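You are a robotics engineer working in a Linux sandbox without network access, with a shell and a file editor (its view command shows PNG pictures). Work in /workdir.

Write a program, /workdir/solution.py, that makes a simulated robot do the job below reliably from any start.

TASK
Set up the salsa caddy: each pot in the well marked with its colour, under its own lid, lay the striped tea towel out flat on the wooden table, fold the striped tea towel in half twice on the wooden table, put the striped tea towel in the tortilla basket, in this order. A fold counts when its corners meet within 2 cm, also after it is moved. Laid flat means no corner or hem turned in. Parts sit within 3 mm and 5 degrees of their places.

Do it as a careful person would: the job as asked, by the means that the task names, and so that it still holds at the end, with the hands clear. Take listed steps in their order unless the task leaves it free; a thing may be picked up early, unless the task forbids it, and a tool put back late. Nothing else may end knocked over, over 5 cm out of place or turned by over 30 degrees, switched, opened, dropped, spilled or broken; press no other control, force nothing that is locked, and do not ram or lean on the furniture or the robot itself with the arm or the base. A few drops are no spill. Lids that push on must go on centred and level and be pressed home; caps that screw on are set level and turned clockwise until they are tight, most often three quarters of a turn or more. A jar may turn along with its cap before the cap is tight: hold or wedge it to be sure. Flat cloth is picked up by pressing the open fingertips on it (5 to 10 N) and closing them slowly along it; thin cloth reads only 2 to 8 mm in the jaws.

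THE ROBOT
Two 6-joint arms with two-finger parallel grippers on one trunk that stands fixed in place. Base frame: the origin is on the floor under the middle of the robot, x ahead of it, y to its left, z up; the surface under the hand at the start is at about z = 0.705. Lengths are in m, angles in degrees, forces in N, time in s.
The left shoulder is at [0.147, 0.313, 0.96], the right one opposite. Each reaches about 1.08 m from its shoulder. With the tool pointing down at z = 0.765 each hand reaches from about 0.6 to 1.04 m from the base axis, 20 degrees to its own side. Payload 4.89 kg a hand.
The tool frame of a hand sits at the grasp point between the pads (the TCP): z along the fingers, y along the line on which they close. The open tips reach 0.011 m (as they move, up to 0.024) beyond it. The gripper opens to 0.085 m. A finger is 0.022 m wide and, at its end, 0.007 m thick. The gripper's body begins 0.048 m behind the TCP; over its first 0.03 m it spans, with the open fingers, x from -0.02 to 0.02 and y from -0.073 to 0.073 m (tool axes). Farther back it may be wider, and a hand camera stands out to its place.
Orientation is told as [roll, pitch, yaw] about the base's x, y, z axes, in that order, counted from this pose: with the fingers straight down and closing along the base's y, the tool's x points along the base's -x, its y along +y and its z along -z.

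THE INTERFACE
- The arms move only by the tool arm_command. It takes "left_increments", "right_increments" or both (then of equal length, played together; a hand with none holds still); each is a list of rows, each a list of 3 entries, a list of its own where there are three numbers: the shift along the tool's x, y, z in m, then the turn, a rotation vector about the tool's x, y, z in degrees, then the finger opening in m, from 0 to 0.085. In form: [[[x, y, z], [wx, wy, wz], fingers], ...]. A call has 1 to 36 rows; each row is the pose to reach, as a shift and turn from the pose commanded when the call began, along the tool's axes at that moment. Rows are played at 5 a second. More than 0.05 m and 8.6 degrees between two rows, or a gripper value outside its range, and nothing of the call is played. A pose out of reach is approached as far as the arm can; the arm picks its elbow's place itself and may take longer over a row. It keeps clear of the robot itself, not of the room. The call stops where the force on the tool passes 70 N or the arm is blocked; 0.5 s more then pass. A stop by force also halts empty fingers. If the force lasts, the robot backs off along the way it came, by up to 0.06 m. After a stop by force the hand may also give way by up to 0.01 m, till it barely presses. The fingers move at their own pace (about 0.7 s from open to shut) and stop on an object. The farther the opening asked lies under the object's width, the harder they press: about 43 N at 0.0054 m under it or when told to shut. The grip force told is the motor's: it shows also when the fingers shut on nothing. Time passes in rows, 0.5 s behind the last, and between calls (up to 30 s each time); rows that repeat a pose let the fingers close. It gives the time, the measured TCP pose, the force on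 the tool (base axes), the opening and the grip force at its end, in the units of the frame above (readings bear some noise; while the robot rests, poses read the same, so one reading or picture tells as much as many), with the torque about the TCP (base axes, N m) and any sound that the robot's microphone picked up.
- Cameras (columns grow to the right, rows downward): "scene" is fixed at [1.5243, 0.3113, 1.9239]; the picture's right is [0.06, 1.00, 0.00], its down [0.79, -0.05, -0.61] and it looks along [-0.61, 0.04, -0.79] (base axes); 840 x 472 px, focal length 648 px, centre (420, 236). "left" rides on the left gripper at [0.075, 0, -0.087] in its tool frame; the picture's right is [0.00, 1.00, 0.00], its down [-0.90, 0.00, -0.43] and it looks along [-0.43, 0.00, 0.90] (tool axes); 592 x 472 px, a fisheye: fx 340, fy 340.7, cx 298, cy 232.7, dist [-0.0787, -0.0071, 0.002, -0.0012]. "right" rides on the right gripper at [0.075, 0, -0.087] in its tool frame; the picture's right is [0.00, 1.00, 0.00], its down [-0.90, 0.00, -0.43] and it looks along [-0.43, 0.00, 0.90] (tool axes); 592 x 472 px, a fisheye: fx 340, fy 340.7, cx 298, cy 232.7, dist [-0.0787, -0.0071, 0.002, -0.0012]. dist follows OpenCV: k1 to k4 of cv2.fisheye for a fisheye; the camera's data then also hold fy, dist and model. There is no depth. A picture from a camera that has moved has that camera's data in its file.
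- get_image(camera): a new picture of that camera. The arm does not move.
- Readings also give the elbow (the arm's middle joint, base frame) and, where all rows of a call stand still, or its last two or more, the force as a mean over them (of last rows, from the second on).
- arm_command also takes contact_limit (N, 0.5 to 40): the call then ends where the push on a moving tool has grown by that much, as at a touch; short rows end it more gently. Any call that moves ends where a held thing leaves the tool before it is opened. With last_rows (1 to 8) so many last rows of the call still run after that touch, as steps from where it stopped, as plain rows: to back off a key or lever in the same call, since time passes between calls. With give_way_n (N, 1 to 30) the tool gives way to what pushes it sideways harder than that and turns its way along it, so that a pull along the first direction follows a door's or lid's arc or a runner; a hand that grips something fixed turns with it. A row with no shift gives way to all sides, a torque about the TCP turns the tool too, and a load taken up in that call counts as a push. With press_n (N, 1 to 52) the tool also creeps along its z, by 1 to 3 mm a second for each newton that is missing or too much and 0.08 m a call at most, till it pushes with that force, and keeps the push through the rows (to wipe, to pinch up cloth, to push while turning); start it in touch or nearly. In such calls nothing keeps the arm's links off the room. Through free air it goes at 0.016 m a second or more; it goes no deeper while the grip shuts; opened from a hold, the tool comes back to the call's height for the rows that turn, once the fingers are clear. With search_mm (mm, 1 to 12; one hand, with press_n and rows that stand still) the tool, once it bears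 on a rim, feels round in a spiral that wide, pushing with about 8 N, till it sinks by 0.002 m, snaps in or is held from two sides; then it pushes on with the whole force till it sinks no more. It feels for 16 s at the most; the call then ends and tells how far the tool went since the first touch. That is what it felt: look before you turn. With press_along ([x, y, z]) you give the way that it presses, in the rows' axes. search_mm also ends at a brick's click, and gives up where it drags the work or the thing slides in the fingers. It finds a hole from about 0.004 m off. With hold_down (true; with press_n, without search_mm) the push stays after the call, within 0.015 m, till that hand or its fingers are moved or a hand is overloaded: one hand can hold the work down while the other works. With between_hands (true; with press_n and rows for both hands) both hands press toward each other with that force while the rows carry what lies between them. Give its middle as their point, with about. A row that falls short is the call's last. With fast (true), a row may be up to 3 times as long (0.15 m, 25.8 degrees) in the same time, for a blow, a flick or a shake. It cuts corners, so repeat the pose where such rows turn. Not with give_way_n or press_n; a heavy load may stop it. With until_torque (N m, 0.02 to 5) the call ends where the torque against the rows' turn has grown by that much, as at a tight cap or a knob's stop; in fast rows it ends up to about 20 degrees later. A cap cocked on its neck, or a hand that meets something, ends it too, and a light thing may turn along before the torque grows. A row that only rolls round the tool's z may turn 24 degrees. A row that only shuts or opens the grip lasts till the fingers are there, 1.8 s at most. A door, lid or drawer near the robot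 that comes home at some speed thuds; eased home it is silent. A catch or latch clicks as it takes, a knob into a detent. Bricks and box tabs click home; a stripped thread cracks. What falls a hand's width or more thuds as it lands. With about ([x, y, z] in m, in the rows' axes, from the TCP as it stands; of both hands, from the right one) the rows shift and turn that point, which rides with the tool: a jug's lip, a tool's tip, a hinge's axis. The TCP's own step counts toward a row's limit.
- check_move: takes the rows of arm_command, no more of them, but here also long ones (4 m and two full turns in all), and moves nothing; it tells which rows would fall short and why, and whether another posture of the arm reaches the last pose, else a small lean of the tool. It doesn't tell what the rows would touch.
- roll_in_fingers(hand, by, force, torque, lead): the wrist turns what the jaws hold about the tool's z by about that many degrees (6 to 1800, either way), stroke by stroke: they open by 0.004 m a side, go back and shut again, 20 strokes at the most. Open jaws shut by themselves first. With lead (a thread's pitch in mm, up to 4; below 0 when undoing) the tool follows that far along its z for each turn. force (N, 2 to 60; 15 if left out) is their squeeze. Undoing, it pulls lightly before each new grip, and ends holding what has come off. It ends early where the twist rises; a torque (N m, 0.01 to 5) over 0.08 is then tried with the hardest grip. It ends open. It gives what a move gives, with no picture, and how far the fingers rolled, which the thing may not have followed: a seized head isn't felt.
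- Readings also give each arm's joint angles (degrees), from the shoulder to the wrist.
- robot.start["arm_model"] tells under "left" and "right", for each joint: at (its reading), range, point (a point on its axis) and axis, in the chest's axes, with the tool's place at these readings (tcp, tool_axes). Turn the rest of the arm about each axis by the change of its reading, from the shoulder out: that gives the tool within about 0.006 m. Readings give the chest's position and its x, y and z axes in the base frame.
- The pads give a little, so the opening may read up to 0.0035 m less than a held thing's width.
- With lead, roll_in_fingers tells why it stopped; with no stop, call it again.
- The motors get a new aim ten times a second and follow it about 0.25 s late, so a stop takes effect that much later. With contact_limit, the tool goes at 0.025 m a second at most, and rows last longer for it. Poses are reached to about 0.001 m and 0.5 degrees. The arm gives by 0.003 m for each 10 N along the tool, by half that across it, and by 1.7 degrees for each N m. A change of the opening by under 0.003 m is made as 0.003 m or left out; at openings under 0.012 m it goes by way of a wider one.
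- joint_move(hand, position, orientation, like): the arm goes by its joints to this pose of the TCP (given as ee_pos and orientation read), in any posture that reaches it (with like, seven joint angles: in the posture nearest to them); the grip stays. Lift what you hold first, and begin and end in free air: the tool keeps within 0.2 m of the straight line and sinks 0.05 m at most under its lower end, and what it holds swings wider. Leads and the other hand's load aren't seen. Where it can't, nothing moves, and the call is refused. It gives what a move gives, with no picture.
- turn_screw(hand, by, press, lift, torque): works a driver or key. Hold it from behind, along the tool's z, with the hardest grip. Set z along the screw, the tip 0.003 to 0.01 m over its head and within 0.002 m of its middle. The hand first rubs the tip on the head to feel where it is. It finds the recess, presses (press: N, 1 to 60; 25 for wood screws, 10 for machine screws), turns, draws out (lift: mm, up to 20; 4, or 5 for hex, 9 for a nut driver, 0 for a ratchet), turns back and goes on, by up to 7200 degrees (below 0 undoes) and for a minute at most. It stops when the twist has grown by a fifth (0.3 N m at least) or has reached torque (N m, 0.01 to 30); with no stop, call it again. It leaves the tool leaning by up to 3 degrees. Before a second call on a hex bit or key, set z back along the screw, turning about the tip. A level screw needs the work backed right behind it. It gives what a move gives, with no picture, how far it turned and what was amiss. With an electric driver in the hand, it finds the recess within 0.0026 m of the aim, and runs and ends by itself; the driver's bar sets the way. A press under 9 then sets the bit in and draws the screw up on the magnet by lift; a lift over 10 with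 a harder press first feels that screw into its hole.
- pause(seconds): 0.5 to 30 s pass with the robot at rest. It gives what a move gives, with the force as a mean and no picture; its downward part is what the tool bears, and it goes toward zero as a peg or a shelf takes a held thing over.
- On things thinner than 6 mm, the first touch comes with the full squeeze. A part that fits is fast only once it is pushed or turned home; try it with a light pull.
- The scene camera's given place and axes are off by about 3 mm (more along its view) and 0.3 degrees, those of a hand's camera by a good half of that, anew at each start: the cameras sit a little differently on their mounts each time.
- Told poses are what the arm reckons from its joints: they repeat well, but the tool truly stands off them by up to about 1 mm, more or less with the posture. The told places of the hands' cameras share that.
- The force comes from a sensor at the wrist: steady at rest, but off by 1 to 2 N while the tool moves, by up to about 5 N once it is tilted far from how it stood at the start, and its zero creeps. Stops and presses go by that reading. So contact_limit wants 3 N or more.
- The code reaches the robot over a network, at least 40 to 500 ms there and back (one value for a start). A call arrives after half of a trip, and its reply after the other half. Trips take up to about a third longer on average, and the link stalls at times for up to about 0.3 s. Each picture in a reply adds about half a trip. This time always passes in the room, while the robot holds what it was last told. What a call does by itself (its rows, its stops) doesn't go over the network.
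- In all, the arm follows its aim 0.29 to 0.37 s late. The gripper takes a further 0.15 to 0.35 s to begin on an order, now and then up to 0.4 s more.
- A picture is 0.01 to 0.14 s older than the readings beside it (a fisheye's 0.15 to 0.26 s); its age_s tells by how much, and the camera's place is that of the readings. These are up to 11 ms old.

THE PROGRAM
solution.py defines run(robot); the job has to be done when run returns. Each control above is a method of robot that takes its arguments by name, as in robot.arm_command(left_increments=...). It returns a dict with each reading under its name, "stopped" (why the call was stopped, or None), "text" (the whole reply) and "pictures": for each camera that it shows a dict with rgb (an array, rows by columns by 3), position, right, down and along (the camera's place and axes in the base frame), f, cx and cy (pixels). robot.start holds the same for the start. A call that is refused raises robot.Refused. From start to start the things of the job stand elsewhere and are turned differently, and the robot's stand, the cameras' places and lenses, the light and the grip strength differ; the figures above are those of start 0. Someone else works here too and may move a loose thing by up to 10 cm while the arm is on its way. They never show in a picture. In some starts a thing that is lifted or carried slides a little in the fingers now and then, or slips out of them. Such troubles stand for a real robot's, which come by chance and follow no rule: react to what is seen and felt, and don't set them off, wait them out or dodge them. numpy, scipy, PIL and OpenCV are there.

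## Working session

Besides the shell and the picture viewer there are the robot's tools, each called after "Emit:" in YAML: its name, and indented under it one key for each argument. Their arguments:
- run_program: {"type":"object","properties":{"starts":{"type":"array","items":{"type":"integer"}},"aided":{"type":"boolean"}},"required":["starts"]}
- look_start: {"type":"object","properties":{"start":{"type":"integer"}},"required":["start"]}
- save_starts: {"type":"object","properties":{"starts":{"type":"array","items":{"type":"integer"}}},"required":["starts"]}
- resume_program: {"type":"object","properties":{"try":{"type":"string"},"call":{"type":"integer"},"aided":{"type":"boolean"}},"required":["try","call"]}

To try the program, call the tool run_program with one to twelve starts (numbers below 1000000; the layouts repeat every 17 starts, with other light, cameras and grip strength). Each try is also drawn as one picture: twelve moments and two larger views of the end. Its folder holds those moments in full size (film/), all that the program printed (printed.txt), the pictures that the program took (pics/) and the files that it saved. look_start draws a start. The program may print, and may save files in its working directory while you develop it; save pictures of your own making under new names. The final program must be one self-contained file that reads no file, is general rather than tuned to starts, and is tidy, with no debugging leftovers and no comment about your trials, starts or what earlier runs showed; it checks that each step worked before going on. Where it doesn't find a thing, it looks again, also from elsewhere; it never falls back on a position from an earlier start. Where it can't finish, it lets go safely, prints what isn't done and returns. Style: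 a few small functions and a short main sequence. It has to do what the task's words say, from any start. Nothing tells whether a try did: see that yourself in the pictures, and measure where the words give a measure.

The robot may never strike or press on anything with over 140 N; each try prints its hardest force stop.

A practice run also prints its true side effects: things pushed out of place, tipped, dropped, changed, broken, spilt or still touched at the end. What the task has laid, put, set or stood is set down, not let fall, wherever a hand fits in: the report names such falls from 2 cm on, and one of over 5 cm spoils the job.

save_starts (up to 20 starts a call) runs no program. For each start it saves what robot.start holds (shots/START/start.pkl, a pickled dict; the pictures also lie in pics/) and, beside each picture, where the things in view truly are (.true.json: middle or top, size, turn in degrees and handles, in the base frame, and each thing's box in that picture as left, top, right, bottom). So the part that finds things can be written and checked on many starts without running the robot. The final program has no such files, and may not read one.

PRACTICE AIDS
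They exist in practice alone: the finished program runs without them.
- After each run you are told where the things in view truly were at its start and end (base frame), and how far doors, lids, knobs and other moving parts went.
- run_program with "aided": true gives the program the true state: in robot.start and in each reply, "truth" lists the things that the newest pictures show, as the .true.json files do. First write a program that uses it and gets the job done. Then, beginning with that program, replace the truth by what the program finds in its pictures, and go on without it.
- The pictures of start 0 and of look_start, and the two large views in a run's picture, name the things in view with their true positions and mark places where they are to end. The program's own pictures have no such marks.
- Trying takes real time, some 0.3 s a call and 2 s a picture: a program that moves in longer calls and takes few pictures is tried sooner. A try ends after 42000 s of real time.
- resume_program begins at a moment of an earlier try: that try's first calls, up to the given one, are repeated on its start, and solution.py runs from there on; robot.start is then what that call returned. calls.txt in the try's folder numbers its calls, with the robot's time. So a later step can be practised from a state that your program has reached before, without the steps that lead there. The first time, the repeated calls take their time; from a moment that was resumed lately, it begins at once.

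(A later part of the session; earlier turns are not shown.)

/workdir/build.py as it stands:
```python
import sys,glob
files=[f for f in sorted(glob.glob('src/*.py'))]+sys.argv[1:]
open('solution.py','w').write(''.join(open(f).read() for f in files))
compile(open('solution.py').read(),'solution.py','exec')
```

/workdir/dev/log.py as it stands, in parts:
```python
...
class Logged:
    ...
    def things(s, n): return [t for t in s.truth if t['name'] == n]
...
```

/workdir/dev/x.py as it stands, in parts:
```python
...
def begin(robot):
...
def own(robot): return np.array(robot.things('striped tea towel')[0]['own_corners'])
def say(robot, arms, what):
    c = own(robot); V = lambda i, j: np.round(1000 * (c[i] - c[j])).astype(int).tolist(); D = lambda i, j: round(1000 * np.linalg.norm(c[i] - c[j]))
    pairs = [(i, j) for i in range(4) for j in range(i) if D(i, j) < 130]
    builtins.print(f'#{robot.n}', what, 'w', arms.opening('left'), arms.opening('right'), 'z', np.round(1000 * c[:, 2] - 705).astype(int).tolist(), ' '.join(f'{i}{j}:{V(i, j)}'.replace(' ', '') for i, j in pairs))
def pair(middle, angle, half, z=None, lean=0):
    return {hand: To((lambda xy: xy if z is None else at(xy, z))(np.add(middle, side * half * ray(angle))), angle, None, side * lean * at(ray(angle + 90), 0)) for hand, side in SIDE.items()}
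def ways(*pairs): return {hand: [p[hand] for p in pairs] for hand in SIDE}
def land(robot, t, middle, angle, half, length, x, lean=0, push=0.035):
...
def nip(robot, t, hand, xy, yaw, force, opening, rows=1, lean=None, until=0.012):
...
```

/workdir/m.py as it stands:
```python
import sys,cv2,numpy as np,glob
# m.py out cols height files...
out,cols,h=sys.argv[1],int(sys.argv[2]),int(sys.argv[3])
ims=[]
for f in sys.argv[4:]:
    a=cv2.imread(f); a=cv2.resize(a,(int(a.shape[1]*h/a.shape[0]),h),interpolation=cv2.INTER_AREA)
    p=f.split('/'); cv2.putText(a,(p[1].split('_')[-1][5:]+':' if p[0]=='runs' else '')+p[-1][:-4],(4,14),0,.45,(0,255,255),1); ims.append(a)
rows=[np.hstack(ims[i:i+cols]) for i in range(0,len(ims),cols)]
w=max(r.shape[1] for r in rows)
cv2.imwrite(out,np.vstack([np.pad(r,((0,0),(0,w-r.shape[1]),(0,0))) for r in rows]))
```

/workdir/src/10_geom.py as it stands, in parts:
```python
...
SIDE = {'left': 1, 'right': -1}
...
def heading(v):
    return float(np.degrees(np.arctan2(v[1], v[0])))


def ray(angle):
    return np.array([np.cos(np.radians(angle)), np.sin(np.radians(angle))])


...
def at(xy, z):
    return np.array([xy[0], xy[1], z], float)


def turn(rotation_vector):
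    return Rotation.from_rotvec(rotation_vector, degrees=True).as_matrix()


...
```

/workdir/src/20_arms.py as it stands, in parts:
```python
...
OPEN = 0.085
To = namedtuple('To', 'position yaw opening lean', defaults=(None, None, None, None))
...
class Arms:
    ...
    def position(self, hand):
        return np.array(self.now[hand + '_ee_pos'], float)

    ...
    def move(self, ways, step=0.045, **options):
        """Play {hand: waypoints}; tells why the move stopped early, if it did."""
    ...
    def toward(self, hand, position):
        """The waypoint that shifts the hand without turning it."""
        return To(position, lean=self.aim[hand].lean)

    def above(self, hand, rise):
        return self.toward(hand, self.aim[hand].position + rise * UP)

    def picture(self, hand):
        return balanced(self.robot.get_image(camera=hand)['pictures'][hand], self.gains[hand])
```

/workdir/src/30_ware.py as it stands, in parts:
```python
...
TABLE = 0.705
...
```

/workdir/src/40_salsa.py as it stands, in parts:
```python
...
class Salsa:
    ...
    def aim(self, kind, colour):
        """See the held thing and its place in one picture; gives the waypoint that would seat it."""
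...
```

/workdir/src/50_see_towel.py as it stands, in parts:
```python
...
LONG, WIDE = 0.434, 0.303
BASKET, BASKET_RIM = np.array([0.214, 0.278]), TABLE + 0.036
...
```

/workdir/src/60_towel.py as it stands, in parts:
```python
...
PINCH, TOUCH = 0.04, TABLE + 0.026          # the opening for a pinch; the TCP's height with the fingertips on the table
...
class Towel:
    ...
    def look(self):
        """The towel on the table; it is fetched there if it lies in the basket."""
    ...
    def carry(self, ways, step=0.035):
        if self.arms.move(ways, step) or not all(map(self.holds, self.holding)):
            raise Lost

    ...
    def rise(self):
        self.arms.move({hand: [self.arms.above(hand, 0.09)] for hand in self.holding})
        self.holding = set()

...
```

View /workdir/runs/026_start39/film.png

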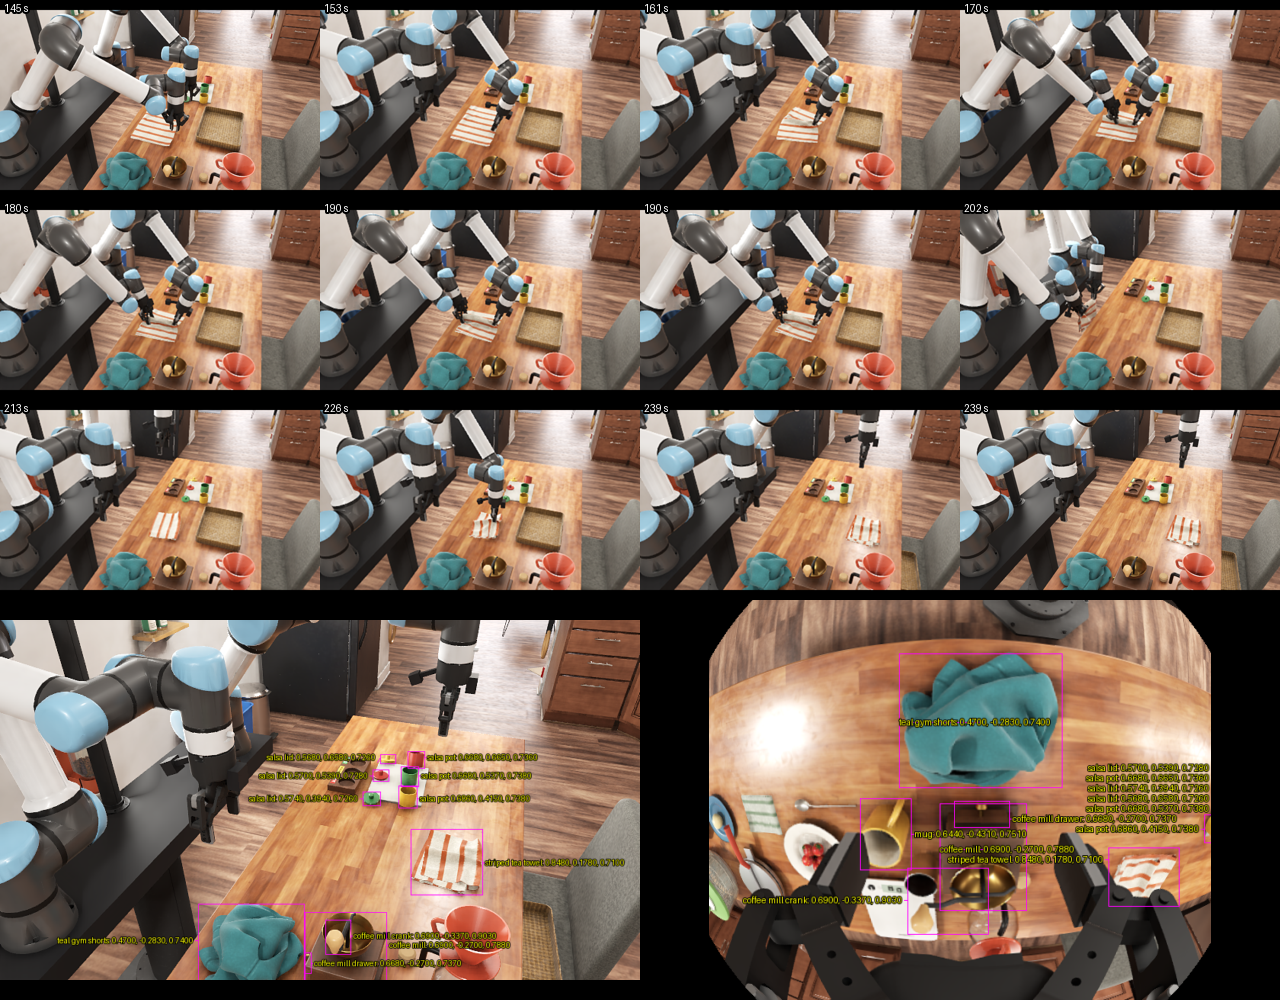

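```bash
cd /workdir && cat runs/026_start39/log.txt | cut -c1-200; ls runs/026_start39/pics runs/026_start39/film
```

```text
#1 PIC left
   TOWEL [[0.474,0.004,0.706],[0.506,0.004,0.706],[0.471,0.001,0.709],[0.472,0.007,0.707]] open 0.25 top 0.744
#2 t=217/7 l [0.581,0.1175,0.7507] o=[0.1,0.2,6.9] F=[0.1,-0.2,0.6] w=0.0499 g=0.0  
#3 t=219/18 l [0.5818,0.1172,0.73] o=[0.1,0.1,6.8] F=[0.4,-0.1,2.0] w=0.0506 g=0.7 {'contact_limit': 4} stopped in row 7 (left hand): the force on the tool changed by as much as was asked; the command
   TOWEL [[0.474,0.003,0.706],[0.506,0.004,0.706],[0.471,0.001,0.709],[0.472,0.007,0.707]] open 0.25 top 0.746
#4 t=220/26 l [0.5816,0.1176,0.7295] o=[0.0,0.0,6.8] F=[0.2,-0.4,7.2] w=0.0506 g=0.1 {'press_n': 8} 
   TOWEL [[0.474,0.003,0.706],[0.506,0.004,0.706],[0.471,0.001,0.709],[0.472,0.007,0.707]] open 0.25 top 0.745
#5 t=223/48 l [0.5815,0.1177,0.7327] o=[0.3,0.1,6.9] F=[-1.0,0.1,9.5] w=0.0122 g=5.2 {'press_n': 8} 
   TOWEL [[0.478,0.004,0.707],[0.507,0.004,0.706],[0.48,0.006,0.711],[0.475,0.006,0.708]] open 0.23 top 0.741
#6 t=224/60 l [0.5809,0.1174,0.733] o=[0.3,0.1,6.9] F=[0.6,-0.5,3.1] w=0.0032 g=4.0  
   TOWEL [[0.477,0.003,0.707],[0.507,0.004,0.706],[0.479,0.005,0.711],[0.475,0.006,0.708]] open 0.23 top 0.74
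#7 t=226/73 l [0.5807,0.1177,0.7727] o=[0.3,0.1,6.9] F=[0.4,0.4,-0.9] w=0.0019 g=34.1  
   TOWEL [[0.476,0.003,0.707],[0.506,0.003,0.706],[0.482,0.01,0.712],[0.474,0.006,0.711]] open 0.23 top 0.762
#8 t=228/87 l [0.6735,0.1851,0.7753] o=[-0.1,-0.2,0.1] F=[0.3,0.1,-0.4] w=0.0019 g=33.6  
   TOWEL [[0.575,0.049,0.708],[0.601,0.051,0.706],[0.593,0.07,0.714],[0.573,0.052,0.711]] open 0.23 top 0.765
#9 t=231/110 l [0.8429,0.1849,0.7704] o=[-0.1,-0.1,0.0] F=[0.1,0.2,-0.5] w=0.0019 g=33.8  
   TOWEL [[0.713,0.074,0.708],[0.739,0.07,0.706],[0.735,0.093,0.713],[0.712,0.077,0.711]] open 0.24 top 0.76
#10 t=233/123 l [0.8979,0.1849,0.7504] o=[-0.1,0.0,0.0] F=[-0.3,0.3,-0.8] w=0.0019 g=33.6  
   TOWEL [[0.761,0.078,0.708],[0.786,0.072,0.706],[0.783,0.095,0.713],[0.759,0.081,0.711]] open 0.25 top 0.739
#11 t=234/130 l [0.9016,0.1851,0.7391] o=[-0.1,-0.1,0.0] F=[-0.8,0.4,0.2] w=0.0019 g=34.5  
   TOWEL [[0.761,0.079,0.708],[0.787,0.072,0.706],[0.783,0.095,0.713],[0.76,0.082,0.711]] open 0.25 top 0.734
#12 t=236/141 l [0.9017,0.1849,0.7367] o=[-0.1,-0.1,0.0] F=[0.1,0.4,-0.2] w=0.0506 g=0.0 {'press_n': 3} 
   TOWEL [[0.761,0.079,0.708],[0.787,0.072,0.706],[0.783,0.095,0.713],[0.76,0.082,0.711]] open 0.26 top 0.733
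#13 t=237/145 l [0.9011,0.1852,0.8266] o=[-0.1,-0.1,0.0] F=[0.5,0.2,-0.9] w=0.0509 g=0.1  
#14 t=239/148 l [0.7836,0.1853,1.1048] o=[0.1,0.0,0.1] F=[0.5,0.1,-0.4] w=0.0851 g=0.1  
#14 t=239/148 r [0.4606,-0.3003,1.0801] o=[-0.3,-0.1,0.0] F=[0.3,-0.7,0.1] w=0.0851 g=0.1  
#15 PIC left
runs/026_start39/film:
00_145s.png
01_153s.png
02_161s.png
03_170s.png
04_180s.png
05_190s.png
06_190s.png
07_202s.png
08_213s.png
09_226s.png
10_239s.png
11_239s.png

runs/026_start39/pics:
140_left.json
140_left.png
156_left.json
156_left.png
```

```bash
cd /workdir
cat > dev/e26.py <<'E'
def run(robot):
    robot, arms, t = begin(robot)
    c = own(robot)[:, :2]; a, b = (c[0] + c[1]) / 2, (c[2] + c[3]) / 2
    way = ray(heading(b - a) - 90); hem = (a + b) / 2; angle = heading(way); side = at(ray(angle + 90), 0)
    R = lambda *w, **k: arms.move({'right': list(w)}, **k)
    arms.move({'right': [To(at(hem + 0.014 * way, TOUCH + r), angle, 0.04, -20 * side) for r in (0.1, 0.02)],
               'left': [To(at(hem + (LONG / 2 - 0.012) * way, TOUCH + r), angle, 0.04, 20 * side) for r in (0.14, 0.1)]})
    R(arms.above('right', -0.03), step=0.005, contact_limit=4)
    R(arms.toward('right', arms.aim['right'].position + at(0.011 * way, 0)), To(), step=0.004, press_n=3); say(robot, arms, 'shoved')
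    R(arms.above('right', 0.008), arms.toward('right', at(hem + 0.005 * way, arms.aim['right'].position[2] + 0.008))); say(robot, arms, 'lifted')
    arms.picture('right')
    R(arms.above('right', -0.02), step=0.004, contact_limit=4)
    R(To(), To(), press_n=7)
    R(To(opening=0.012), press_n=7); R(arms.above('right', 0.003)._replace(opening=0)); R(arms.above('right', 0.015)); say(robot, arms, 'hem')
    arms.picture('right')
    nip(robot, t, 'left', hem + (LONG / 2 - 0.012) * way, angle, 8, 0.04, lean=20 * side)
    middle = hem + (LONG / 2 - 0.007) / 2 * way; t.holding = set(SIDE)
    land(robot, t, middle, angle, (LONG / 2 - 0.017) / 2, WIDE / 2, 0.2, 20)
    t.look()
E
python3 build.py dev/log.py dev/x.py dev/e26.py
```

```text
(no output)
```

Emit:
resume_program:
  try: "020_start39"
  call: 70
  aided: true

```text
start 39: the program crashed; ended at 177 s after 18 calls; force stops 0; side effects: taco towel is still touched; picture: runs/027_start39/film.png
truly, at the start (base frame, m): salsa pot middle [0.668, 0.537, 0.738], turned 88.0 degrees; salsa lid middle [0.574, 0.394, 0.726], turned -50.0 degrees; salsa pot middle [0.686, 0.415, 0.738], turned -78.0 degrees; salsa lid middle [0.568, 0.658, 0.726], turned 167.0 degrees; salsa pot middle [0.668, 0.665, 0.736], turned 127.0 degrees; salsa lid middle [0.57, 0.539, 0.728], turned -133.0 degrees; striped tea towel middle [0.519, 0.18, 0.73], its own corners [[0.504, 0.141, 0.706], [0.494, 0.3, 0.706], [0.535, 0.242, 0.706], [0.531, 0.019, 0.706]], 22% lying open; wooden table top [0.686, -0.136, 0.705], turned 0.0 degrees; tortilla basket top [0.79, 0.19, 0.709], turned -87.0 degrees; salsa caddy middle [0.467, 0.52, 0.717], turned -90.0 degrees; salsa pot board middle [0.635, 0.531, 0.709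], turned -87.0 degrees; coffee mill crank middle [0.69, -0.337, 0.903], turned to 0.0 degrees (shut 0.0, open 360.0); tortilla basket middle [0.79, 0.19, 0.725], turned -87.0 degrees
truly, at the end (base frame, m): salsa pot middle [0.668, 0.537, 0.738], turned 88.0 degrees; salsa lid middle [0.574, 0.394, 0.726], turned -50.0 degrees; salsa pot middle [0.686, 0.415, 0.738], turned -78.0 degrees; salsa lid middle [0.568, 0.658, 0.726], turned 167.0 degrees; salsa pot middle [0.668, 0.665, 0.736], turned 127.0 degrees; salsa lid middle [0.57, 0.539, 0.728], turned -133.0 degrees; striped tea towel middle [0.452, 0.119, 0.755], its own corners [[0.372, -0.021, 0.706], [0.385, 0.112, 0.753], [0.342, 0.128, 0.768], [0.372, 0.253, 0.706]], 36% lying open; wooden table top [0.686, -0.136, 0.705], turned 0.0 degrees; tortilla basket top [0.824, 0.185, 0.709], turned -90.0 degrees; tortilla basket middle [0.824, 0.185, 0.725], turned -90.0 degrees; coffee pad middle [0.8, -0.175, 0.723], turned 0.0 degrees; coffee pad middle [0.8, -0.175, 0.711], turned 0.0 degrees; coffee mill middle [0.69, -0.27, 0.788], turned -90.0 degrees; coffee mill drawer middle [0.668, -0.27, 0.737], slid to 0.0 (shut 0.0, open 0.075); teal gym shorts middle [0.47, -0.283, 0.74], its own corners (two of the hem, then the upper outer ends) [[0.519, -0.294, 0.706], [0.514, -0.177, 0.706], [0.403, -0.164, 0.71], [0.38, -0.312, 0.707]], the middle of its top edge [0.449, -0.206, 0.706], 18% lying open
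truly, parts that move: coffee mill crank turns from 0 (shut) to 360 (open) degrees: 0 at the start, 0 to 0 on the way, 0 at the end; coffee mill drawer slides from 0 (shut) to 75 (open) mm: 0 at the start, 0 to 0 on the way, 0 at the end
#3 shoved w 0.0403 0.0403 z [1, 3, 3, 1] 10:[-2,4,2] 32:[2,-6,-2]
#4 lifted w 0.0403 0.0403 z [1, 3, 3, 1] 10:[-2,4,2] 32:[1,-6,-2]
#10 hem w 0.0403 0.0029 z [1, 3, 3, 1] 10:[-3,8,2] 32:[4,-2,-2]
#17 F8 o0.04 rows1 z0.7296 f9.7,7.6 w0.0122 w 0.0 0.0026 z [1, 3, 3, 1] 10:[-3,8,2] 32:[4,-1,-2]
Traceback (most recent call last):
  File "solution.py", line 1197, in run
    land(robot, t, middle, angle, (LONG / 2 - 0.017) / 2, WIDE / 2, 0.2, 20)
    ~~~~^^^^^^^^^^^^^^^^^^^^^^^^^^^^^^^^^^^^^^^^^^^^^^^^^^^^^^^^^^^^^^^^^^^^
  File "solution.py", line 1161, in land
    t.carry(ways(pair(middle, angle, half, high, lean)), 0.025); say(robot, arms, 'hang')
    ~~~~~~~^^^^^^^^^^^^^^^^^^^^^^^^^^^^^^^^^^^^^^^^^^^^^^^^^^^^
  File "solution.py", line 846, in carry
    raise Lost
<run_path>.Lost
```

```bash
cd /workdir && cat runs/027_start39/log.txt | cut -c1-170; python3 m.py viz/a.png 2 472 runs/027_start39/pics/*.png
```

```text
#1 t=152/5 l [0.5916,0.1202,0.8319] o=[-0.1,19.9,0.1] F=[0.0,0.4,0.3] w=0.0403 g=0.1  
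#1 t=152/5 r [0.3989,0.1194,0.7518] o=[0.2,-19.8,-0.4] F=[-0.2,0.7,1.4] w=0.0403 g=0.2  
   TOWEL [[0.387,-0.039,0.706],[0.385,-0.035,0.708],[0.386,0.28,0.708],[0.387,0.272,0.706]] open 0.5 top 0.717
#2 t=154/11 r [0.3995,0.1197,0.733] o=[0.2,-19.8,-0.4] F=[0.2,0.6,2.4] w=0.0403 g=0.2 {'contact_limit': 4} stopped in row 7 (right hand): the force on the tool changed by
#3 t=155/19 r [0.4099,0.1195,0.7334] o=[0.2,-19.8,-0.4] F=[-0.8,-0.3,0.9] w=0.0403 g=0.0 {'press_n': 3} 
   TOWEL [[0.387,-0.037,0.706],[0.385,-0.033,0.708],[0.385,0.277,0.708],[0.387,0.271,0.706]] open 0.49 top 0.718
#4 t=156/23 r [0.3917,0.1189,0.7413] o=[0.3,-19.9,-0.4] F=[0.3,0.5,0.5] w=0.0403 g=0.1  
   TOWEL [[0.388,-0.039,0.706],[0.386,-0.035,0.708],[0.386,0.278,0.708],[0.387,0.272,0.706]] open 0.5 top 0.716
#5 PIC right
#6 t=158/33 r [0.3916,0.1196,0.7313] o=[0.2,-19.9,-0.4] F=[0.2,0.3,2.6] w=0.0403 g=0.2 {'contact_limit': 4} stopped in row 5 (right hand): the force on the tool changed b
#7 t=160/38 r [0.3918,0.1193,0.7309] o=[0.3,-19.9,-0.4] F=[-0.6,0.9,6.0] w=0.0406 g=0.0 {'press_n': 7} 
#8 t=162/55 r [0.3925,0.1193,0.7323] o=[0.1,-19.9,-0.4] F=[1.6,-0.1,8.6] w=0.0125 g=1.8 {'press_n': 7} 
   TOWEL [[0.376,-0.021,0.706],[0.374,-0.016,0.708],[0.374,0.266,0.707],[0.377,0.261,0.706]] open 0.48 top 0.725
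#9 t=164/66 r [0.3917,0.1191,0.7336] o=[0.1,-20.0,-0.2] F=[0.2,0.9,2.2] w=0.0029 g=12.3  
   TOWEL [[0.372,-0.015,0.706],[0.369,-0.006,0.708],[0.369,0.259,0.708],[0.373,0.255,0.706]] open 0.46 top 0.728
#10 t=165/72 r [0.3917,0.1192,0.7479] o=[0.1,-20.0,-0.2] F=[0.5,0.3,0.5] w=0.0029 g=11.9  
   TOWEL [[0.372,-0.02,0.706],[0.369,-0.012,0.708],[0.369,0.257,0.708],[0.373,0.255,0.706]] open 0.47 top 0.738
#11 PIC right
   TOWEL [[0.372,-0.02,0.706],[0.369,-0.012,0.708],[0.369,0.257,0.708],[0.373,0.256,0.706]] open 0.47 top 0.738
#12 t=166/83 l [0.5918,0.12,0.7516] o=[-0.1,19.9,0.1] F=[0.1,0.4,0.6] w=0.0403 g=0.0  
#13 t=168/95 l [0.5922,0.12,0.7298] o=[-0.1,19.8,0.1] F=[-0.1,0.3,0.5] w=0.0403 g=0.1 {'contact_limit': 4} stopped in row 7 (left hand): the force on the tool changed by 
#14 t=170/103 l [0.5921,0.1199,0.7296] o=[-0.1,19.6,0.1] F=[-0.1,-0.7,9.7] w=0.0406 g=0.8 {'press_n': 8} 
#15 t=172/115 l [0.5924,0.1199,0.7317] o=[0.0,19.7,0.2] F=[-0.1,1.6,7.6] w=0.0122 g=1.9 {'press_n': 8} 
#16 t=173/125 l [0.591,0.1193,0.7314] o=[0.0,19.8,0.1] F=[0.2,0.2,-0.1] w=0.0 g=27.1  
#17 t=175/136 l [0.5915,0.1198,0.7714] o=[0.0,19.7,0.1] F=[0.4,0.3,-0.4] w=0.0 g=27.2  
#18 t=177/153 l [0.5913,0.12,0.9158] o=[-0.3,20.0,-0.4] F=[0.2,-0.2,-0.6] w=0.0 g=27.3  
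#18 t=177/153 r [0.3896,0.1194,0.9173] o=[0.1,-20.0,-0.2] F=[0.3,0.2,0.6] w=0.0026 g=11.6  
   TOWEL [[0.372,-0.021,0.706],[0.382,0.112,0.753],[0.34,0.131,0.769],[0.372,0.253,0.706]] open 0.36 top 0.907
```

View /workdir/viz/a.png

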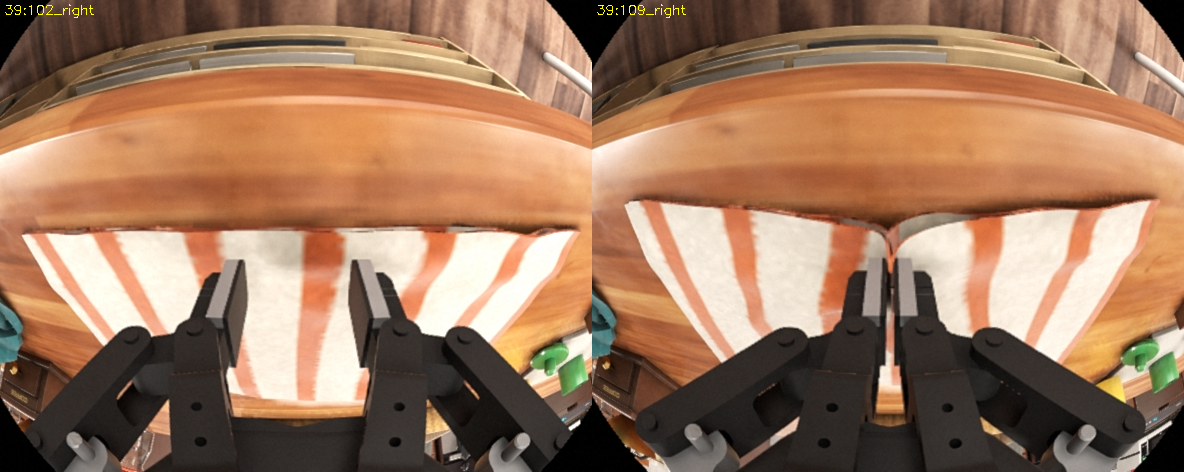

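```bash
cd /workdir && python3 -c "
import cv2
a=cv2.imread('runs/027_start39/pics/109_right.png')[185:300,120:480]
cv2.imwrite('viz/a.png',cv2.resize(a,None,fx=3.5,fy=3.5,interpolation=cv2.INTER_CUBIC))"
```

```text
(no output)
```

View /workdir/viz/a.png

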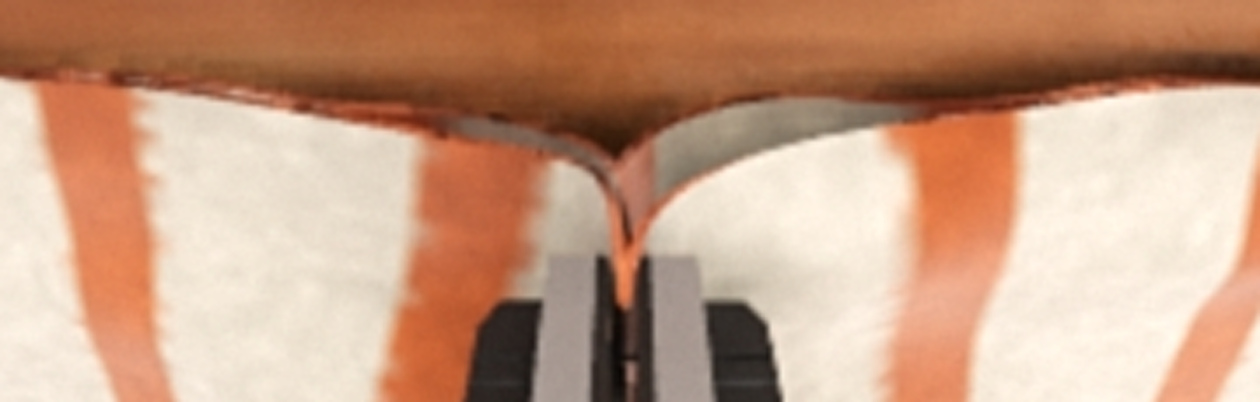

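```bash
cd /workdir
cat > dev/e27.py <<'E'
def run(robot):
    robot, arms, t = begin(robot)
    c = own(robot)[:, :2]; a, b = (c[0] + c[1]) / 2, (c[2] + c[3]) / 2
    way = ray(heading(b - a) - 90); hem = (a + b) / 2; angle = heading(way); side = at(ray(angle + 90), 0)
    R = lambda *w, **k: arms.move({'right': list(w)}, **k)
    L = lambda *w, **k: arms.move({'left': list(w)}, **k)
    B = lambda f, **k: arms.move({h: f(h) for h in SIDE}, **k)
    arms.move({'right': [To(at(hem + 0.014 * way, TOUCH + r), angle, 0.05, -20 * side) for r in (0.1, 0.02)],
               'left': [To(at(hem + (LONG / 2 - 0.024) * way, TOUCH + r), angle, 0.05, 20 * side) for r in (0.14, 0.02)]})
    B(lambda h: [arms.above(h, -0.03)], step=0.005, contact_limit=4)
    B(lambda h: [To(), To()], press_n=6); z = arms.position('right')[2]
    B(lambda h: [To(opening=0.012)], press_n=6); say(robot, arms, 'gathered'); arms.picture('right')
    B(lambda h: [arms.above(h, 0.003)._replace(opening=0)])
    B(lambda h: [arms.above(h, 0.012)]); say(robot, arms, 'raised'); arms.picture('right')
    R(To(opening=0.04)); say(robot, arms, 'opened'); arms.picture('right')
    R(arms.toward('right', at(arms.aim['right'].position, z + 0.004))); arms.picture('right')
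    R(To(opening=0)); R(arms.above('right', 0.015)); say(robot, arms, 'regrasped'); arms.picture('right')
    middle = hem + (LONG / 2 - 0.01) / 2 * way; t.holding = set(SIDE)
    land(robot, t, middle, angle, (LONG / 2 - 0.038) / 2, WIDE / 2, 0.2, 20)
    t.look()
E
python3 build.py dev/log.py dev/x.py dev/e27.py
```

```text
(no output)
```

Emit:
resume_program:
  try: "020_start39"
  call: 70
  aided: true

```text
start 39: the program ran to its end; ended at 187 s after 23 calls; force stops 0; side effects: none; picture: runs/028_start39/film.png
truly, at the start (base frame, m): salsa pot middle [0.668, 0.537, 0.738], turned 88.0 degrees; salsa lid middle [0.574, 0.394, 0.726], turned -50.0 degrees; salsa pot middle [0.686, 0.415, 0.738], turned -78.0 degrees; salsa lid middle [0.568, 0.658, 0.726], turned 167.0 degrees; salsa pot middle [0.668, 0.665, 0.736], turned 127.0 degrees; salsa lid middle [0.57, 0.539, 0.728], turned -133.0 degrees; striped tea towel middle [0.519, 0.18, 0.73], its own corners [[0.504, 0.141, 0.706], [0.494, 0.3, 0.706], [0.535, 0.242, 0.706], [0.531, 0.019, 0.706]], 22% lying open; wooden table top [0.686, -0.136, 0.705], turned 0.0 degrees; tortilla basket top [0.79, 0.19, 0.709], turned -87.0 degrees; salsa caddy middle [0.467, 0.52, 0.717], turned -90.0 degrees; salsa pot board middle [0.635, 0.531, 0.709], turned -87.0 degrees; coffee mill crank middle [0.69, -0.337, 0.903], turned to 0.0 degrees (shut 0.0, open 360.0); tortilla basket middle [0.79, 0.19, 0.725], turned -87.0 degrees
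truly, at the end (base frame, m): salsa pot middle [0.668, 0.537, 0.738], turned 88.0 degrees; salsa lid middle [0.574, 0.394, 0.726], turned -50.0 degrees; salsa pot middle [0.686, 0.415, 0.738], turned -78.0 degrees; salsa lid middle [0.568, 0.658, 0.726], turned 167.0 degrees; salsa pot middle [0.668, 0.665, 0.736], turned 127.0 degrees; salsa lid middle [0.57, 0.539, 0.728], turned -133.0 degrees; striped tea towel middle [0.506, 0.112, 0.709], its own corners [[0.439, 0.006, 0.706], [0.46, 0.002, 0.706], [0.443, -0.001, 0.711], [0.427, 0.009, 0.708]], 27% lying open; wooden table top [0.686, -0.136, 0.705], turned 0.0 degrees; tortilla basket top [0.824, 0.185, 0.709], turned -90.0 degrees; coffee mill crank middle [0.69, -0.337, 0.903], turned to 0.0 degrees (shut 0.0, open 360.0); teal gym shorts middle [0.47, -0.283, 0.74], its own corners (two of the hem, then the upper outer ends) [[0.519, -0.294, 0.706], [0.514, -0.177, 0.706], [0.403, -0.164, 0.71], [0.38, -0.312, 0.707]], the middle of its top edge [0.449, -0.206, 0.706], 18% lying open; coffee mill middle [0.69, -0.27, 0.788], turned -90.0 degrees; coffee mill drawer middle [0.668, -0.27, 0.737], slid to 0.0 (shut 0.0, open 0.075); mug middle [0.644, -0.431, 0.751], turned 150.0 degrees
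truly, parts that move: coffee mill crank turns from 0 (shut) to 360 (open) degrees: 0 at the start, 0 to 0 on the way, 0 at the end; coffee mill drawer slides from 0 (shut) to 75 (open) mm: 0 at the start, 0 to 0 on the way, 0 at the end
#4 gathered w 0.0128 0.0112 z [1, 3, 3, 1] 10:[-3,4,2] 32:[4,-2,-2]
#7 raised w 0.0048 0.0035 z [1, 3, 4, 1] 10:[-3,10,2] 32:[3,-1,-3]
#9 opened w 0.0048 0.0397 z [1, 3, 4, 1] 10:[-3,9,2] 32:[3,-1,-3]
#14 regrasped w 0.0048 0.0035 z [1, 3, 3, 1] 10:[-7,15,2] 32:[7,8,-2]
#16 hang w 0.0045 0.0035 z [44, 63, 63, 47] 10:[-8,-6,19] 20:[-23,8,19] 21:[-15,14,0] 30:[-13,1,3] 31:[-5,7,-16] 32:[10,-7,-16]
#17 beyond w 0.0032 0.0035 z [-68, -47, -52, -69] 10:[9,-8,21] 20:[-22,-10,16] 21:[-31,-2,-5] 30:[-5,1,-1] 31:[-14,9,-22] 32:[17,11,-17]
#18 drawn w 0.0032 0.0045 z [1, 1, 5, 3] 10:[20,-5,0] 20:[3,-8,4] 21:[-17,-3,4] 30:[-12,3,2] 31:[-32,8,2] 32:[-15,11,-2]
#21 released w 0.0198 0.0195 z [1, 1, 6, 3] 10:[21,-4,0] 20:[4,-7,5] 21:[-17,-3,5] 30:[-12,3,2] 31:[-33,7,2] 32:[-16,10,-3]
```

```bash
cd /workdir && cat > z.py <<'E'
"""python3 z.py RUNDIR [r0 r1 c0 c1 scale cols] -> viz/a.png: crops of the right-camera pictures"""
import sys,glob,cv2,numpy as np
a=[float(x) for x in sys.argv[2:]]; r0,r1,c0,c1,s,cols=a+[185,300,120,480,2,2][len(a):]; cols=int(cols)
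I=[cv2.resize(cv2.imread(f)[int(r0):int(r1),int(c0):int(c1)],None,fx=s,fy=s,interpolation=cv2.INTER_CUBIC) for f in sorted(glob.glob(f'runs/{sys.argv[1]}*/pics/*right.png'))]
I+=[0*I[0]]*(-len(I)%cols); cv2.imwrite('viz/a.png',np.vstack([np.hstack(I[i:i+cols]) for i in range(0,len(I),cols)]))
E
python3 z.py 028
```

```text
(no output)
```

View /workdir/viz/a.png

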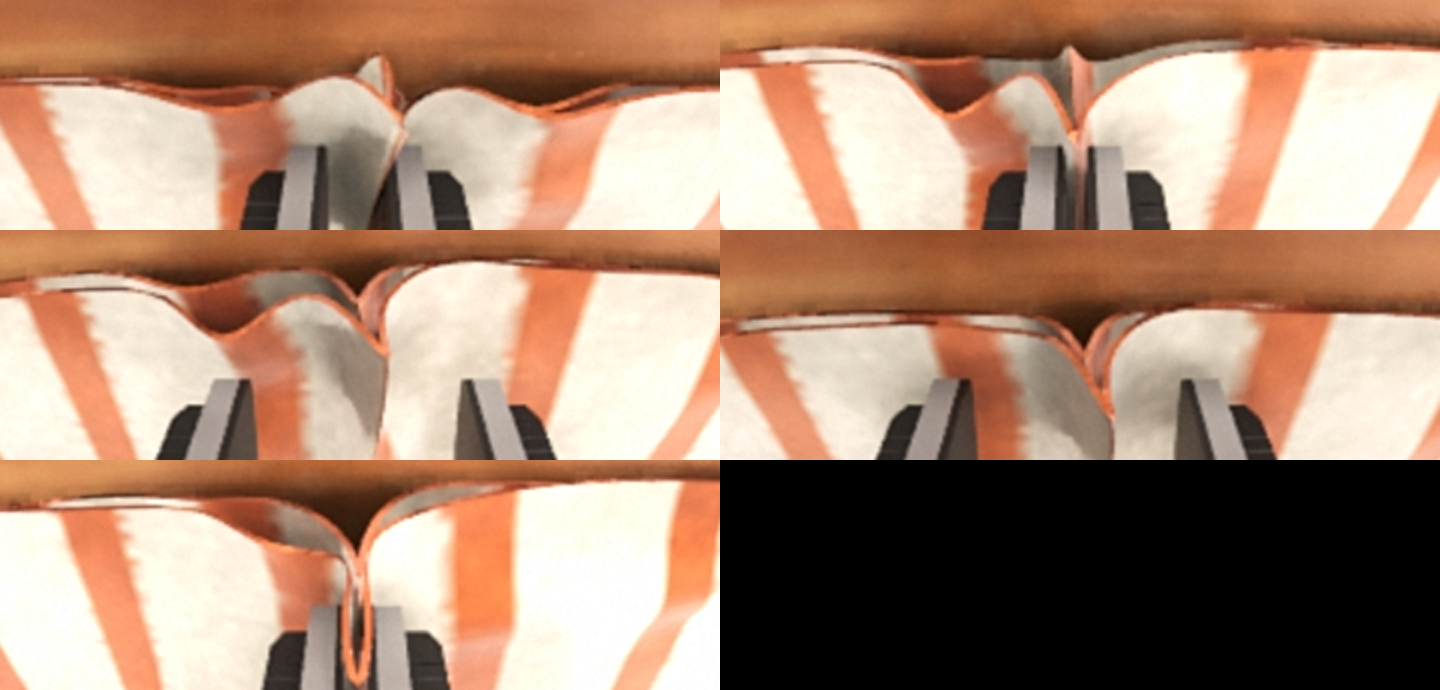

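```bash
cd /workdir
cat > dev/e28.py <<'E'
def run(robot):
    robot, arms, t = begin(robot)
    for h in SIDE: arms.aim[h] = arms.aim[h]._replace(opening=0)
    l, r = arms.position('left')[:2], arms.position('right')[:2]; t.holding = set(SIDE)
    land(robot, t, (l + r) / 2, heading(l - r), np.linalg.norm(l - r) / 2, WIDE / 2, 0.2, 20)
    t.look()
E
python3 build.py dev/log.py dev/x.py dev/e28.py; sed -n 70,80p runs/028_start39/calls.txt
```

```text
70 148.2 s arm_command
71 151.8 s arm_command
72 153.9 s arm_command
73 155.1 s arm_command
74 156.9 s arm_command
75 157.1 s get_image
76 158.8 s arm_command
77 159.8 s arm_command
78 159.9 s get_image
79 161.4 s arm_command
80 161.7 s get_image
```

Emit:
resume_program:
  try: "028_start39"
  call: 77
  aided: true

```text
start 39: the program ran to its end; ended at 179 s after 8 calls; force stops 0; side effects: none; picture: runs/029_start39/film.png
truly, at the start (base frame, m): salsa pot middle [0.668, 0.537, 0.738], turned 88.0 degrees; salsa lid middle [0.574, 0.394, 0.726], turned -50.0 degrees; salsa pot middle [0.686, 0.415, 0.738], turned -78.0 degrees; salsa lid middle [0.568, 0.658, 0.726], turned 167.0 degrees; salsa pot middle [0.668, 0.665, 0.736], turned 127.0 degrees; salsa lid middle [0.57, 0.539, 0.728], turned -133.0 degrees; striped tea towel middle [0.519, 0.18, 0.73], its own corners [[0.504, 0.141, 0.706], [0.494, 0.3, 0.706], [0.535, 0.242, 0.706], [0.531, 0.019, 0.706]], 22% lying open; wooden table top [0.686, -0.136, 0.705], turned 0.0 degrees; tortilla basket top [0.79, 0.19, 0.709], turned -87.0 degrees; salsa caddy middle [0.467, 0.52, 0.717], turned -90.0 degrees; salsa pot board middle [0.635, 0.531, 0.709], turned -87.0 degrees; coffee mill crank middle [0.69, -0.337, 0.903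], turned to 0.0 degrees (shut 0.0, open 360.0); tortilla basket middle [0.79, 0.19, 0.725], turned -87.0 degrees
truly, at the end (base frame, m): salsa pot middle [0.668, 0.537, 0.738], turned 88.0 degrees; salsa lid middle [0.574, 0.394, 0.726], turned -50.0 degrees; salsa pot middle [0.686, 0.415, 0.738], turned -78.0 degrees; salsa lid middle [0.568, 0.658, 0.726], turned 167.0 degrees; salsa pot middle [0.668, 0.665, 0.736], turned 127.0 degrees; salsa lid middle [0.57, 0.539, 0.728], turned -133.0 degrees; striped tea towel middle [0.49, 0.115, 0.708], its own corners [[0.408, 0.016, 0.708], [0.419, 0.013, 0.706], [0.421, 0.011, 0.713], [0.406, 0.017, 0.71]], 27% lying open; wooden table top [0.686, -0.136, 0.705], turned 0.0 degrees; tortilla basket top [0.824, 0.185, 0.709], turned -90.0 degrees; coffee mill crank middle [0.69, -0.337, 0.903], turned to 0.0 degrees (shut 0.0, open 360.0); teal gym shorts middle [0.47, -0.283, 0.74], its own corners (two of the hem, then the upper outer ends) [[0.519, -0.294, 0.706], [0.514, -0.177, 0.706], [0.403, -0.164, 0.71], [0.38, -0.312, 0.707]], the middle of its top edge [0.449, -0.206, 0.706], 18% lying open; coffee mill middle [0.69, -0.27, 0.788], turned -90.0 degrees; coffee mill drawer middle [0.668, -0.27, 0.737], slid to 0.0 (shut 0.0, open 0.075); mug middle [0.644, -0.431, 0.751], turned 150.0 degrees
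truly, parts that move: coffee mill crank turns from 0 (shut) to 360 (open) degrees: 0 at the start, 0 to 0 on the way, 0 at the end; coffee mill drawer slides from 0 (shut) to 75 (open) mm: 0 at the start, 0 to 0 on the way, 0 at the end
#1 hang w 0.0045 0.0035 z [43, 52, 51, 47] 10:[-4,-6,9] 20:[-3,12,8] 21:[1,18,-1] 30:[-2,5,4] 31:[2,11,-5] 32:[1,-7,-4]
#2 beyond w 0.0032 0.0035 z [-76, -67, -70, -77] 10:[5,-3,9] 20:[-8,-1,6] 21:[-13,2,-3] 30:[-3,1,-1] 31:[-8,4,-10] 32:[5,2,-7]
#3 drawn w 0.0032 0.0048 z [1, 1, 5, 3] 10:[10,-2,0] 20:[-4,-3,4] 21:[-14,-1,4] 30:[-4,-1,2] 31:[-14,1,2] 32:[0,2,-2]
#6 released w 0.0198 0.0195 z [3, 1, 8, 5] 10:[11,-3,-2] 20:[13,-5,5] 21:[2,-2,7] 30:[-2,1,2] 31:[-13,4,4] 32:[-15,6,-3]
```

```bash
cd /workdir
cat >> dev/x.py <<'E'
def tilted(middle, half, rise, lean, tilt, opening=None):
    return {h: w._replace(opening=opening, lean=Rotation.from_matrix(turn([0, tilt, 0]) @ turn(w.lean)).as_rotvec(degrees=True)) for h, w in pair(middle, 90, half, TOUCH + rise, lean).items()}
def draw(robot, t, half, x, lean, tilt=35, y=None):
    arms = t.arms; y = t.y if y is None else y
    t.carry(ways(tilted((t.edge + 0.03, t.y), half, 0.03, lean, 0), tilted((t.edge + x - 0.025, y), half, 0.025, lean, tilt), tilted((t.edge + x, y), half, 0.009, lean, tilt)), 0.02); say(robot, arms, 'drawn')
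    arms.move({hand: [To(opening=0.018)] for hand in SIDE}); say(robot, arms, 'opened')
    arms.move(ways(tilted((t.edge + x + 0.04, y), half, 0.035, lean, tilt)), step=0.015)
    t.rise(); say(robot, arms, f"released top {robot.things('striped tea towel')[0]['top_z']}")
E
cat > dev/e29.py <<'E'
def run(robot):
    robot, arms, t = begin(robot)
    for h in SIDE: arms.aim[h] = arms.aim[h]._replace(opening=0)
    l, r = arms.position('left')[:2], arms.position('right')[:2]; t.holding = set(SIDE)
    draw(robot, t, np.linalg.norm(l - r) / 2, 0.23, 20, y=t.basket.middle[1])
    t.look()
    arms.move({'right': [To(at((t.edge + 0.15, t.y - 0.16), TABLE + 0.07), 90, OPEN, np.array([45, 0, 0]))]}); arms.picture('right')
E
python3 build.py dev/log.py dev/x.py dev/e29.py
```

```text
(no output)
```

Emit:
resume_program:
  try: "029_start39"
  call: 79
  aided: true

```text
start 39: the program ran to its end; ended at 184 s after 8 calls; force stops 0; side effects: none; picture: runs/030_start39/film.png
truly, at the start (base frame, m): salsa pot middle [0.668, 0.537, 0.738], turned 88.0 degrees; salsa lid middle [0.574, 0.394, 0.726], turned -50.0 degrees; salsa pot middle [0.686, 0.415, 0.738], turned -78.0 degrees; salsa lid middle [0.568, 0.658, 0.726], turned 167.0 degrees; salsa pot middle [0.668, 0.665, 0.736], turned 127.0 degrees; salsa lid middle [0.57, 0.539, 0.728], turned -133.0 degrees; striped tea towel middle [0.519, 0.18, 0.73], its own corners [[0.504, 0.141, 0.706], [0.494, 0.3, 0.706], [0.535, 0.242, 0.706], [0.531, 0.019, 0.706]], 22% lying open; wooden table top [0.686, -0.136, 0.705], turned 0.0 degrees; tortilla basket top [0.79, 0.19, 0.709], turned -87.0 degrees; salsa caddy middle [0.467, 0.52, 0.717], turned -90.0 degrees; salsa pot board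 middle [0.635, 0.531, 0.709], turned -87.0 degrees; coffee mill crank middle [0.69, -0.337, 0.903], turned to 0.0 degrees (shut 0.0, open 360.0); tortilla basket middle [0.79, 0.19, 0.725], turned -87.0 degrees
truly, at the end (base frame, m): salsa pot middle [0.668, 0.537, 0.738], turned 88.0 degrees; salsa lid middle [0.574, 0.394, 0.726], turned -50.0 degrees; salsa pot middle [0.686, 0.415, 0.738], turned -78.0 degrees; salsa lid middle [0.568, 0.658, 0.726], turned 167.0 degrees; salsa pot middle [0.668, 0.665, 0.736], turned 127.0 degrees; salsa lid middle [0.57, 0.539, 0.728], turned -133.0 degrees; striped tea towel middle [0.49, 0.18, 0.709], its own corners [[0.413, 0.079, 0.708], [0.422, 0.076, 0.706], [0.414, 0.077, 0.711], [0.411, 0.079, 0.71]], 25% lying open; wooden table top [0.686, -0.136, 0.705], turned 0.0 degrees; tortilla basket top [0.824, 0.185, 0.709], turned -90.0 degrees; teal gym shorts middle [0.47, -0.283, 0.74], its own corners (two of the hem, then the upper outer ends) [[0.519, -0.294, 0.706], [0.514, -0.177, 0.706], [0.403, -0.164, 0.71], [0.38, -0.312, 0.707]], the middle of its top edge [0.449, -0.206, 0.706], 18% lying open; coffee mill drawer middle [0.668, -0.27, 0.737], slid to 0.0 (shut 0.0, open 0.075); coffee mill middle [0.69, -0.27, 0.788], turned -90.0 degrees; coffee pad middle [0.8, -0.175, 0.723], turned 0.0 degrees; coffee pad middle [0.8, -0.175, 0.711], turned 0.0 degrees; coffee mill crank middle [0.69, -0.337, 0.903], turned to 0.0 degrees (shut 0.0, open 360.0); tortilla basket middle [0.824, 0.185, 0.725], turned -90.0 degrees
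truly, parts that move: coffee mill crank turns from 0 (shut) to 360 (open) degrees: 0 at the start, 0 to 0 on the way, 0 at the end; coffee mill drawer slides from 0 (shut) to 75 (open) mm: 0 at the start, 0 to 0 on the way, 0 at the end
#1 drawn w 0.0032 0.0035 z [3, 1, 6, 5] 10:[9,-3,-2] 20:[1,-2,3] 21:[-8,1,5] 30:[-2,0,2] 31:[-11,3,4] 32:[-3,2,-1]
#2 opened w 0.0179 0.0176 z [3, 1, 6, 5] 10:[9,-3,-2] 20:[1,-2,3] 21:[-8,1,5] 30:[-2,0,2] 31:[-11,3,4] 32:[-3,2,-1]
#4 released top 0.722 w 0.0179 0.0176 z [3, 1, 6, 5] 10:[9,-3,-2] 20:[1,-2,3] 21:[-8,1,5] 30:[-2,0,2] 31:[-11,3,4] 32:[-3,2,-1]
```

```bash
cd /workdir && cut -c1-200 runs/030_start39/log.txt | grep -v TOWEL; python3 m.py viz/a.png 2 472 runs/030_start39/pics/*.png
```

```text
#1 t=171/42 l [0.5701,0.2749,0.741] o=[36.3,16.5,101.6] F=[-1.0,-0.1,0.5] w=0.0032 g=33.3  
#1 t=171/42 r [0.5696,0.0946,0.7392] o=[36.7,-16.3,78.2] F=[0.3,-1.1,-1.7] w=0.0035 g=6.5  
#2 t=172/55 l [0.5699,0.2749,0.7408] o=[36.3,16.5,101.6] F=[-1.1,0.7,-0.1] w=0.0179 g=0.2  
#2 t=172/55 r [0.5697,0.0944,0.7389] o=[36.6,-16.3,78.2] F=[0.8,-1.3,-1.5] w=0.0176 g=0.1  
#3 t=174/64 l [0.6099,0.2752,0.7667] o=[36.3,16.5,101.6] F=[-0.6,0.1,-0.5] w=0.0179 g=0.3  
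#3 t=174/64 r [0.6106,0.0942,0.765] o=[36.7,-16.3,78.1] F=[1.0,-1.1,-2.2] w=0.0176 g=0.0  
#4 t=175/66 l [0.6099,0.2752,0.8573] o=[36.1,16.5,101.6] F=[-0.2,0.1,-0.5] w=0.0179 g=0.1  
#4 t=175/66 r [0.6105,0.0945,0.8545] o=[36.5,-16.3,78.1] F=[1.4,-0.9,-2.3] w=0.0176 g=0.0  
#5 t=179/72 l [0.5132,0.1207,1.1607] o=[-0.2,-0.4,0.2] F=[0.7,0.4,-0.1] w=0.0851 g=0.1  
#5 t=179/72 r [0.4617,-0.3003,1.0786] o=[0.3,0.3,0.1] F=[0.3,-0.1,-0.4] w=0.0851 g=0.0  
#6 PIC left
#7 t=183/80 r [0.4903,-0.0391,0.7741] o=[0.4,-45.0,90.0] F=[0.7,-1.7,0.3] w=0.0851 g=0.0  
#8 PIC right
```

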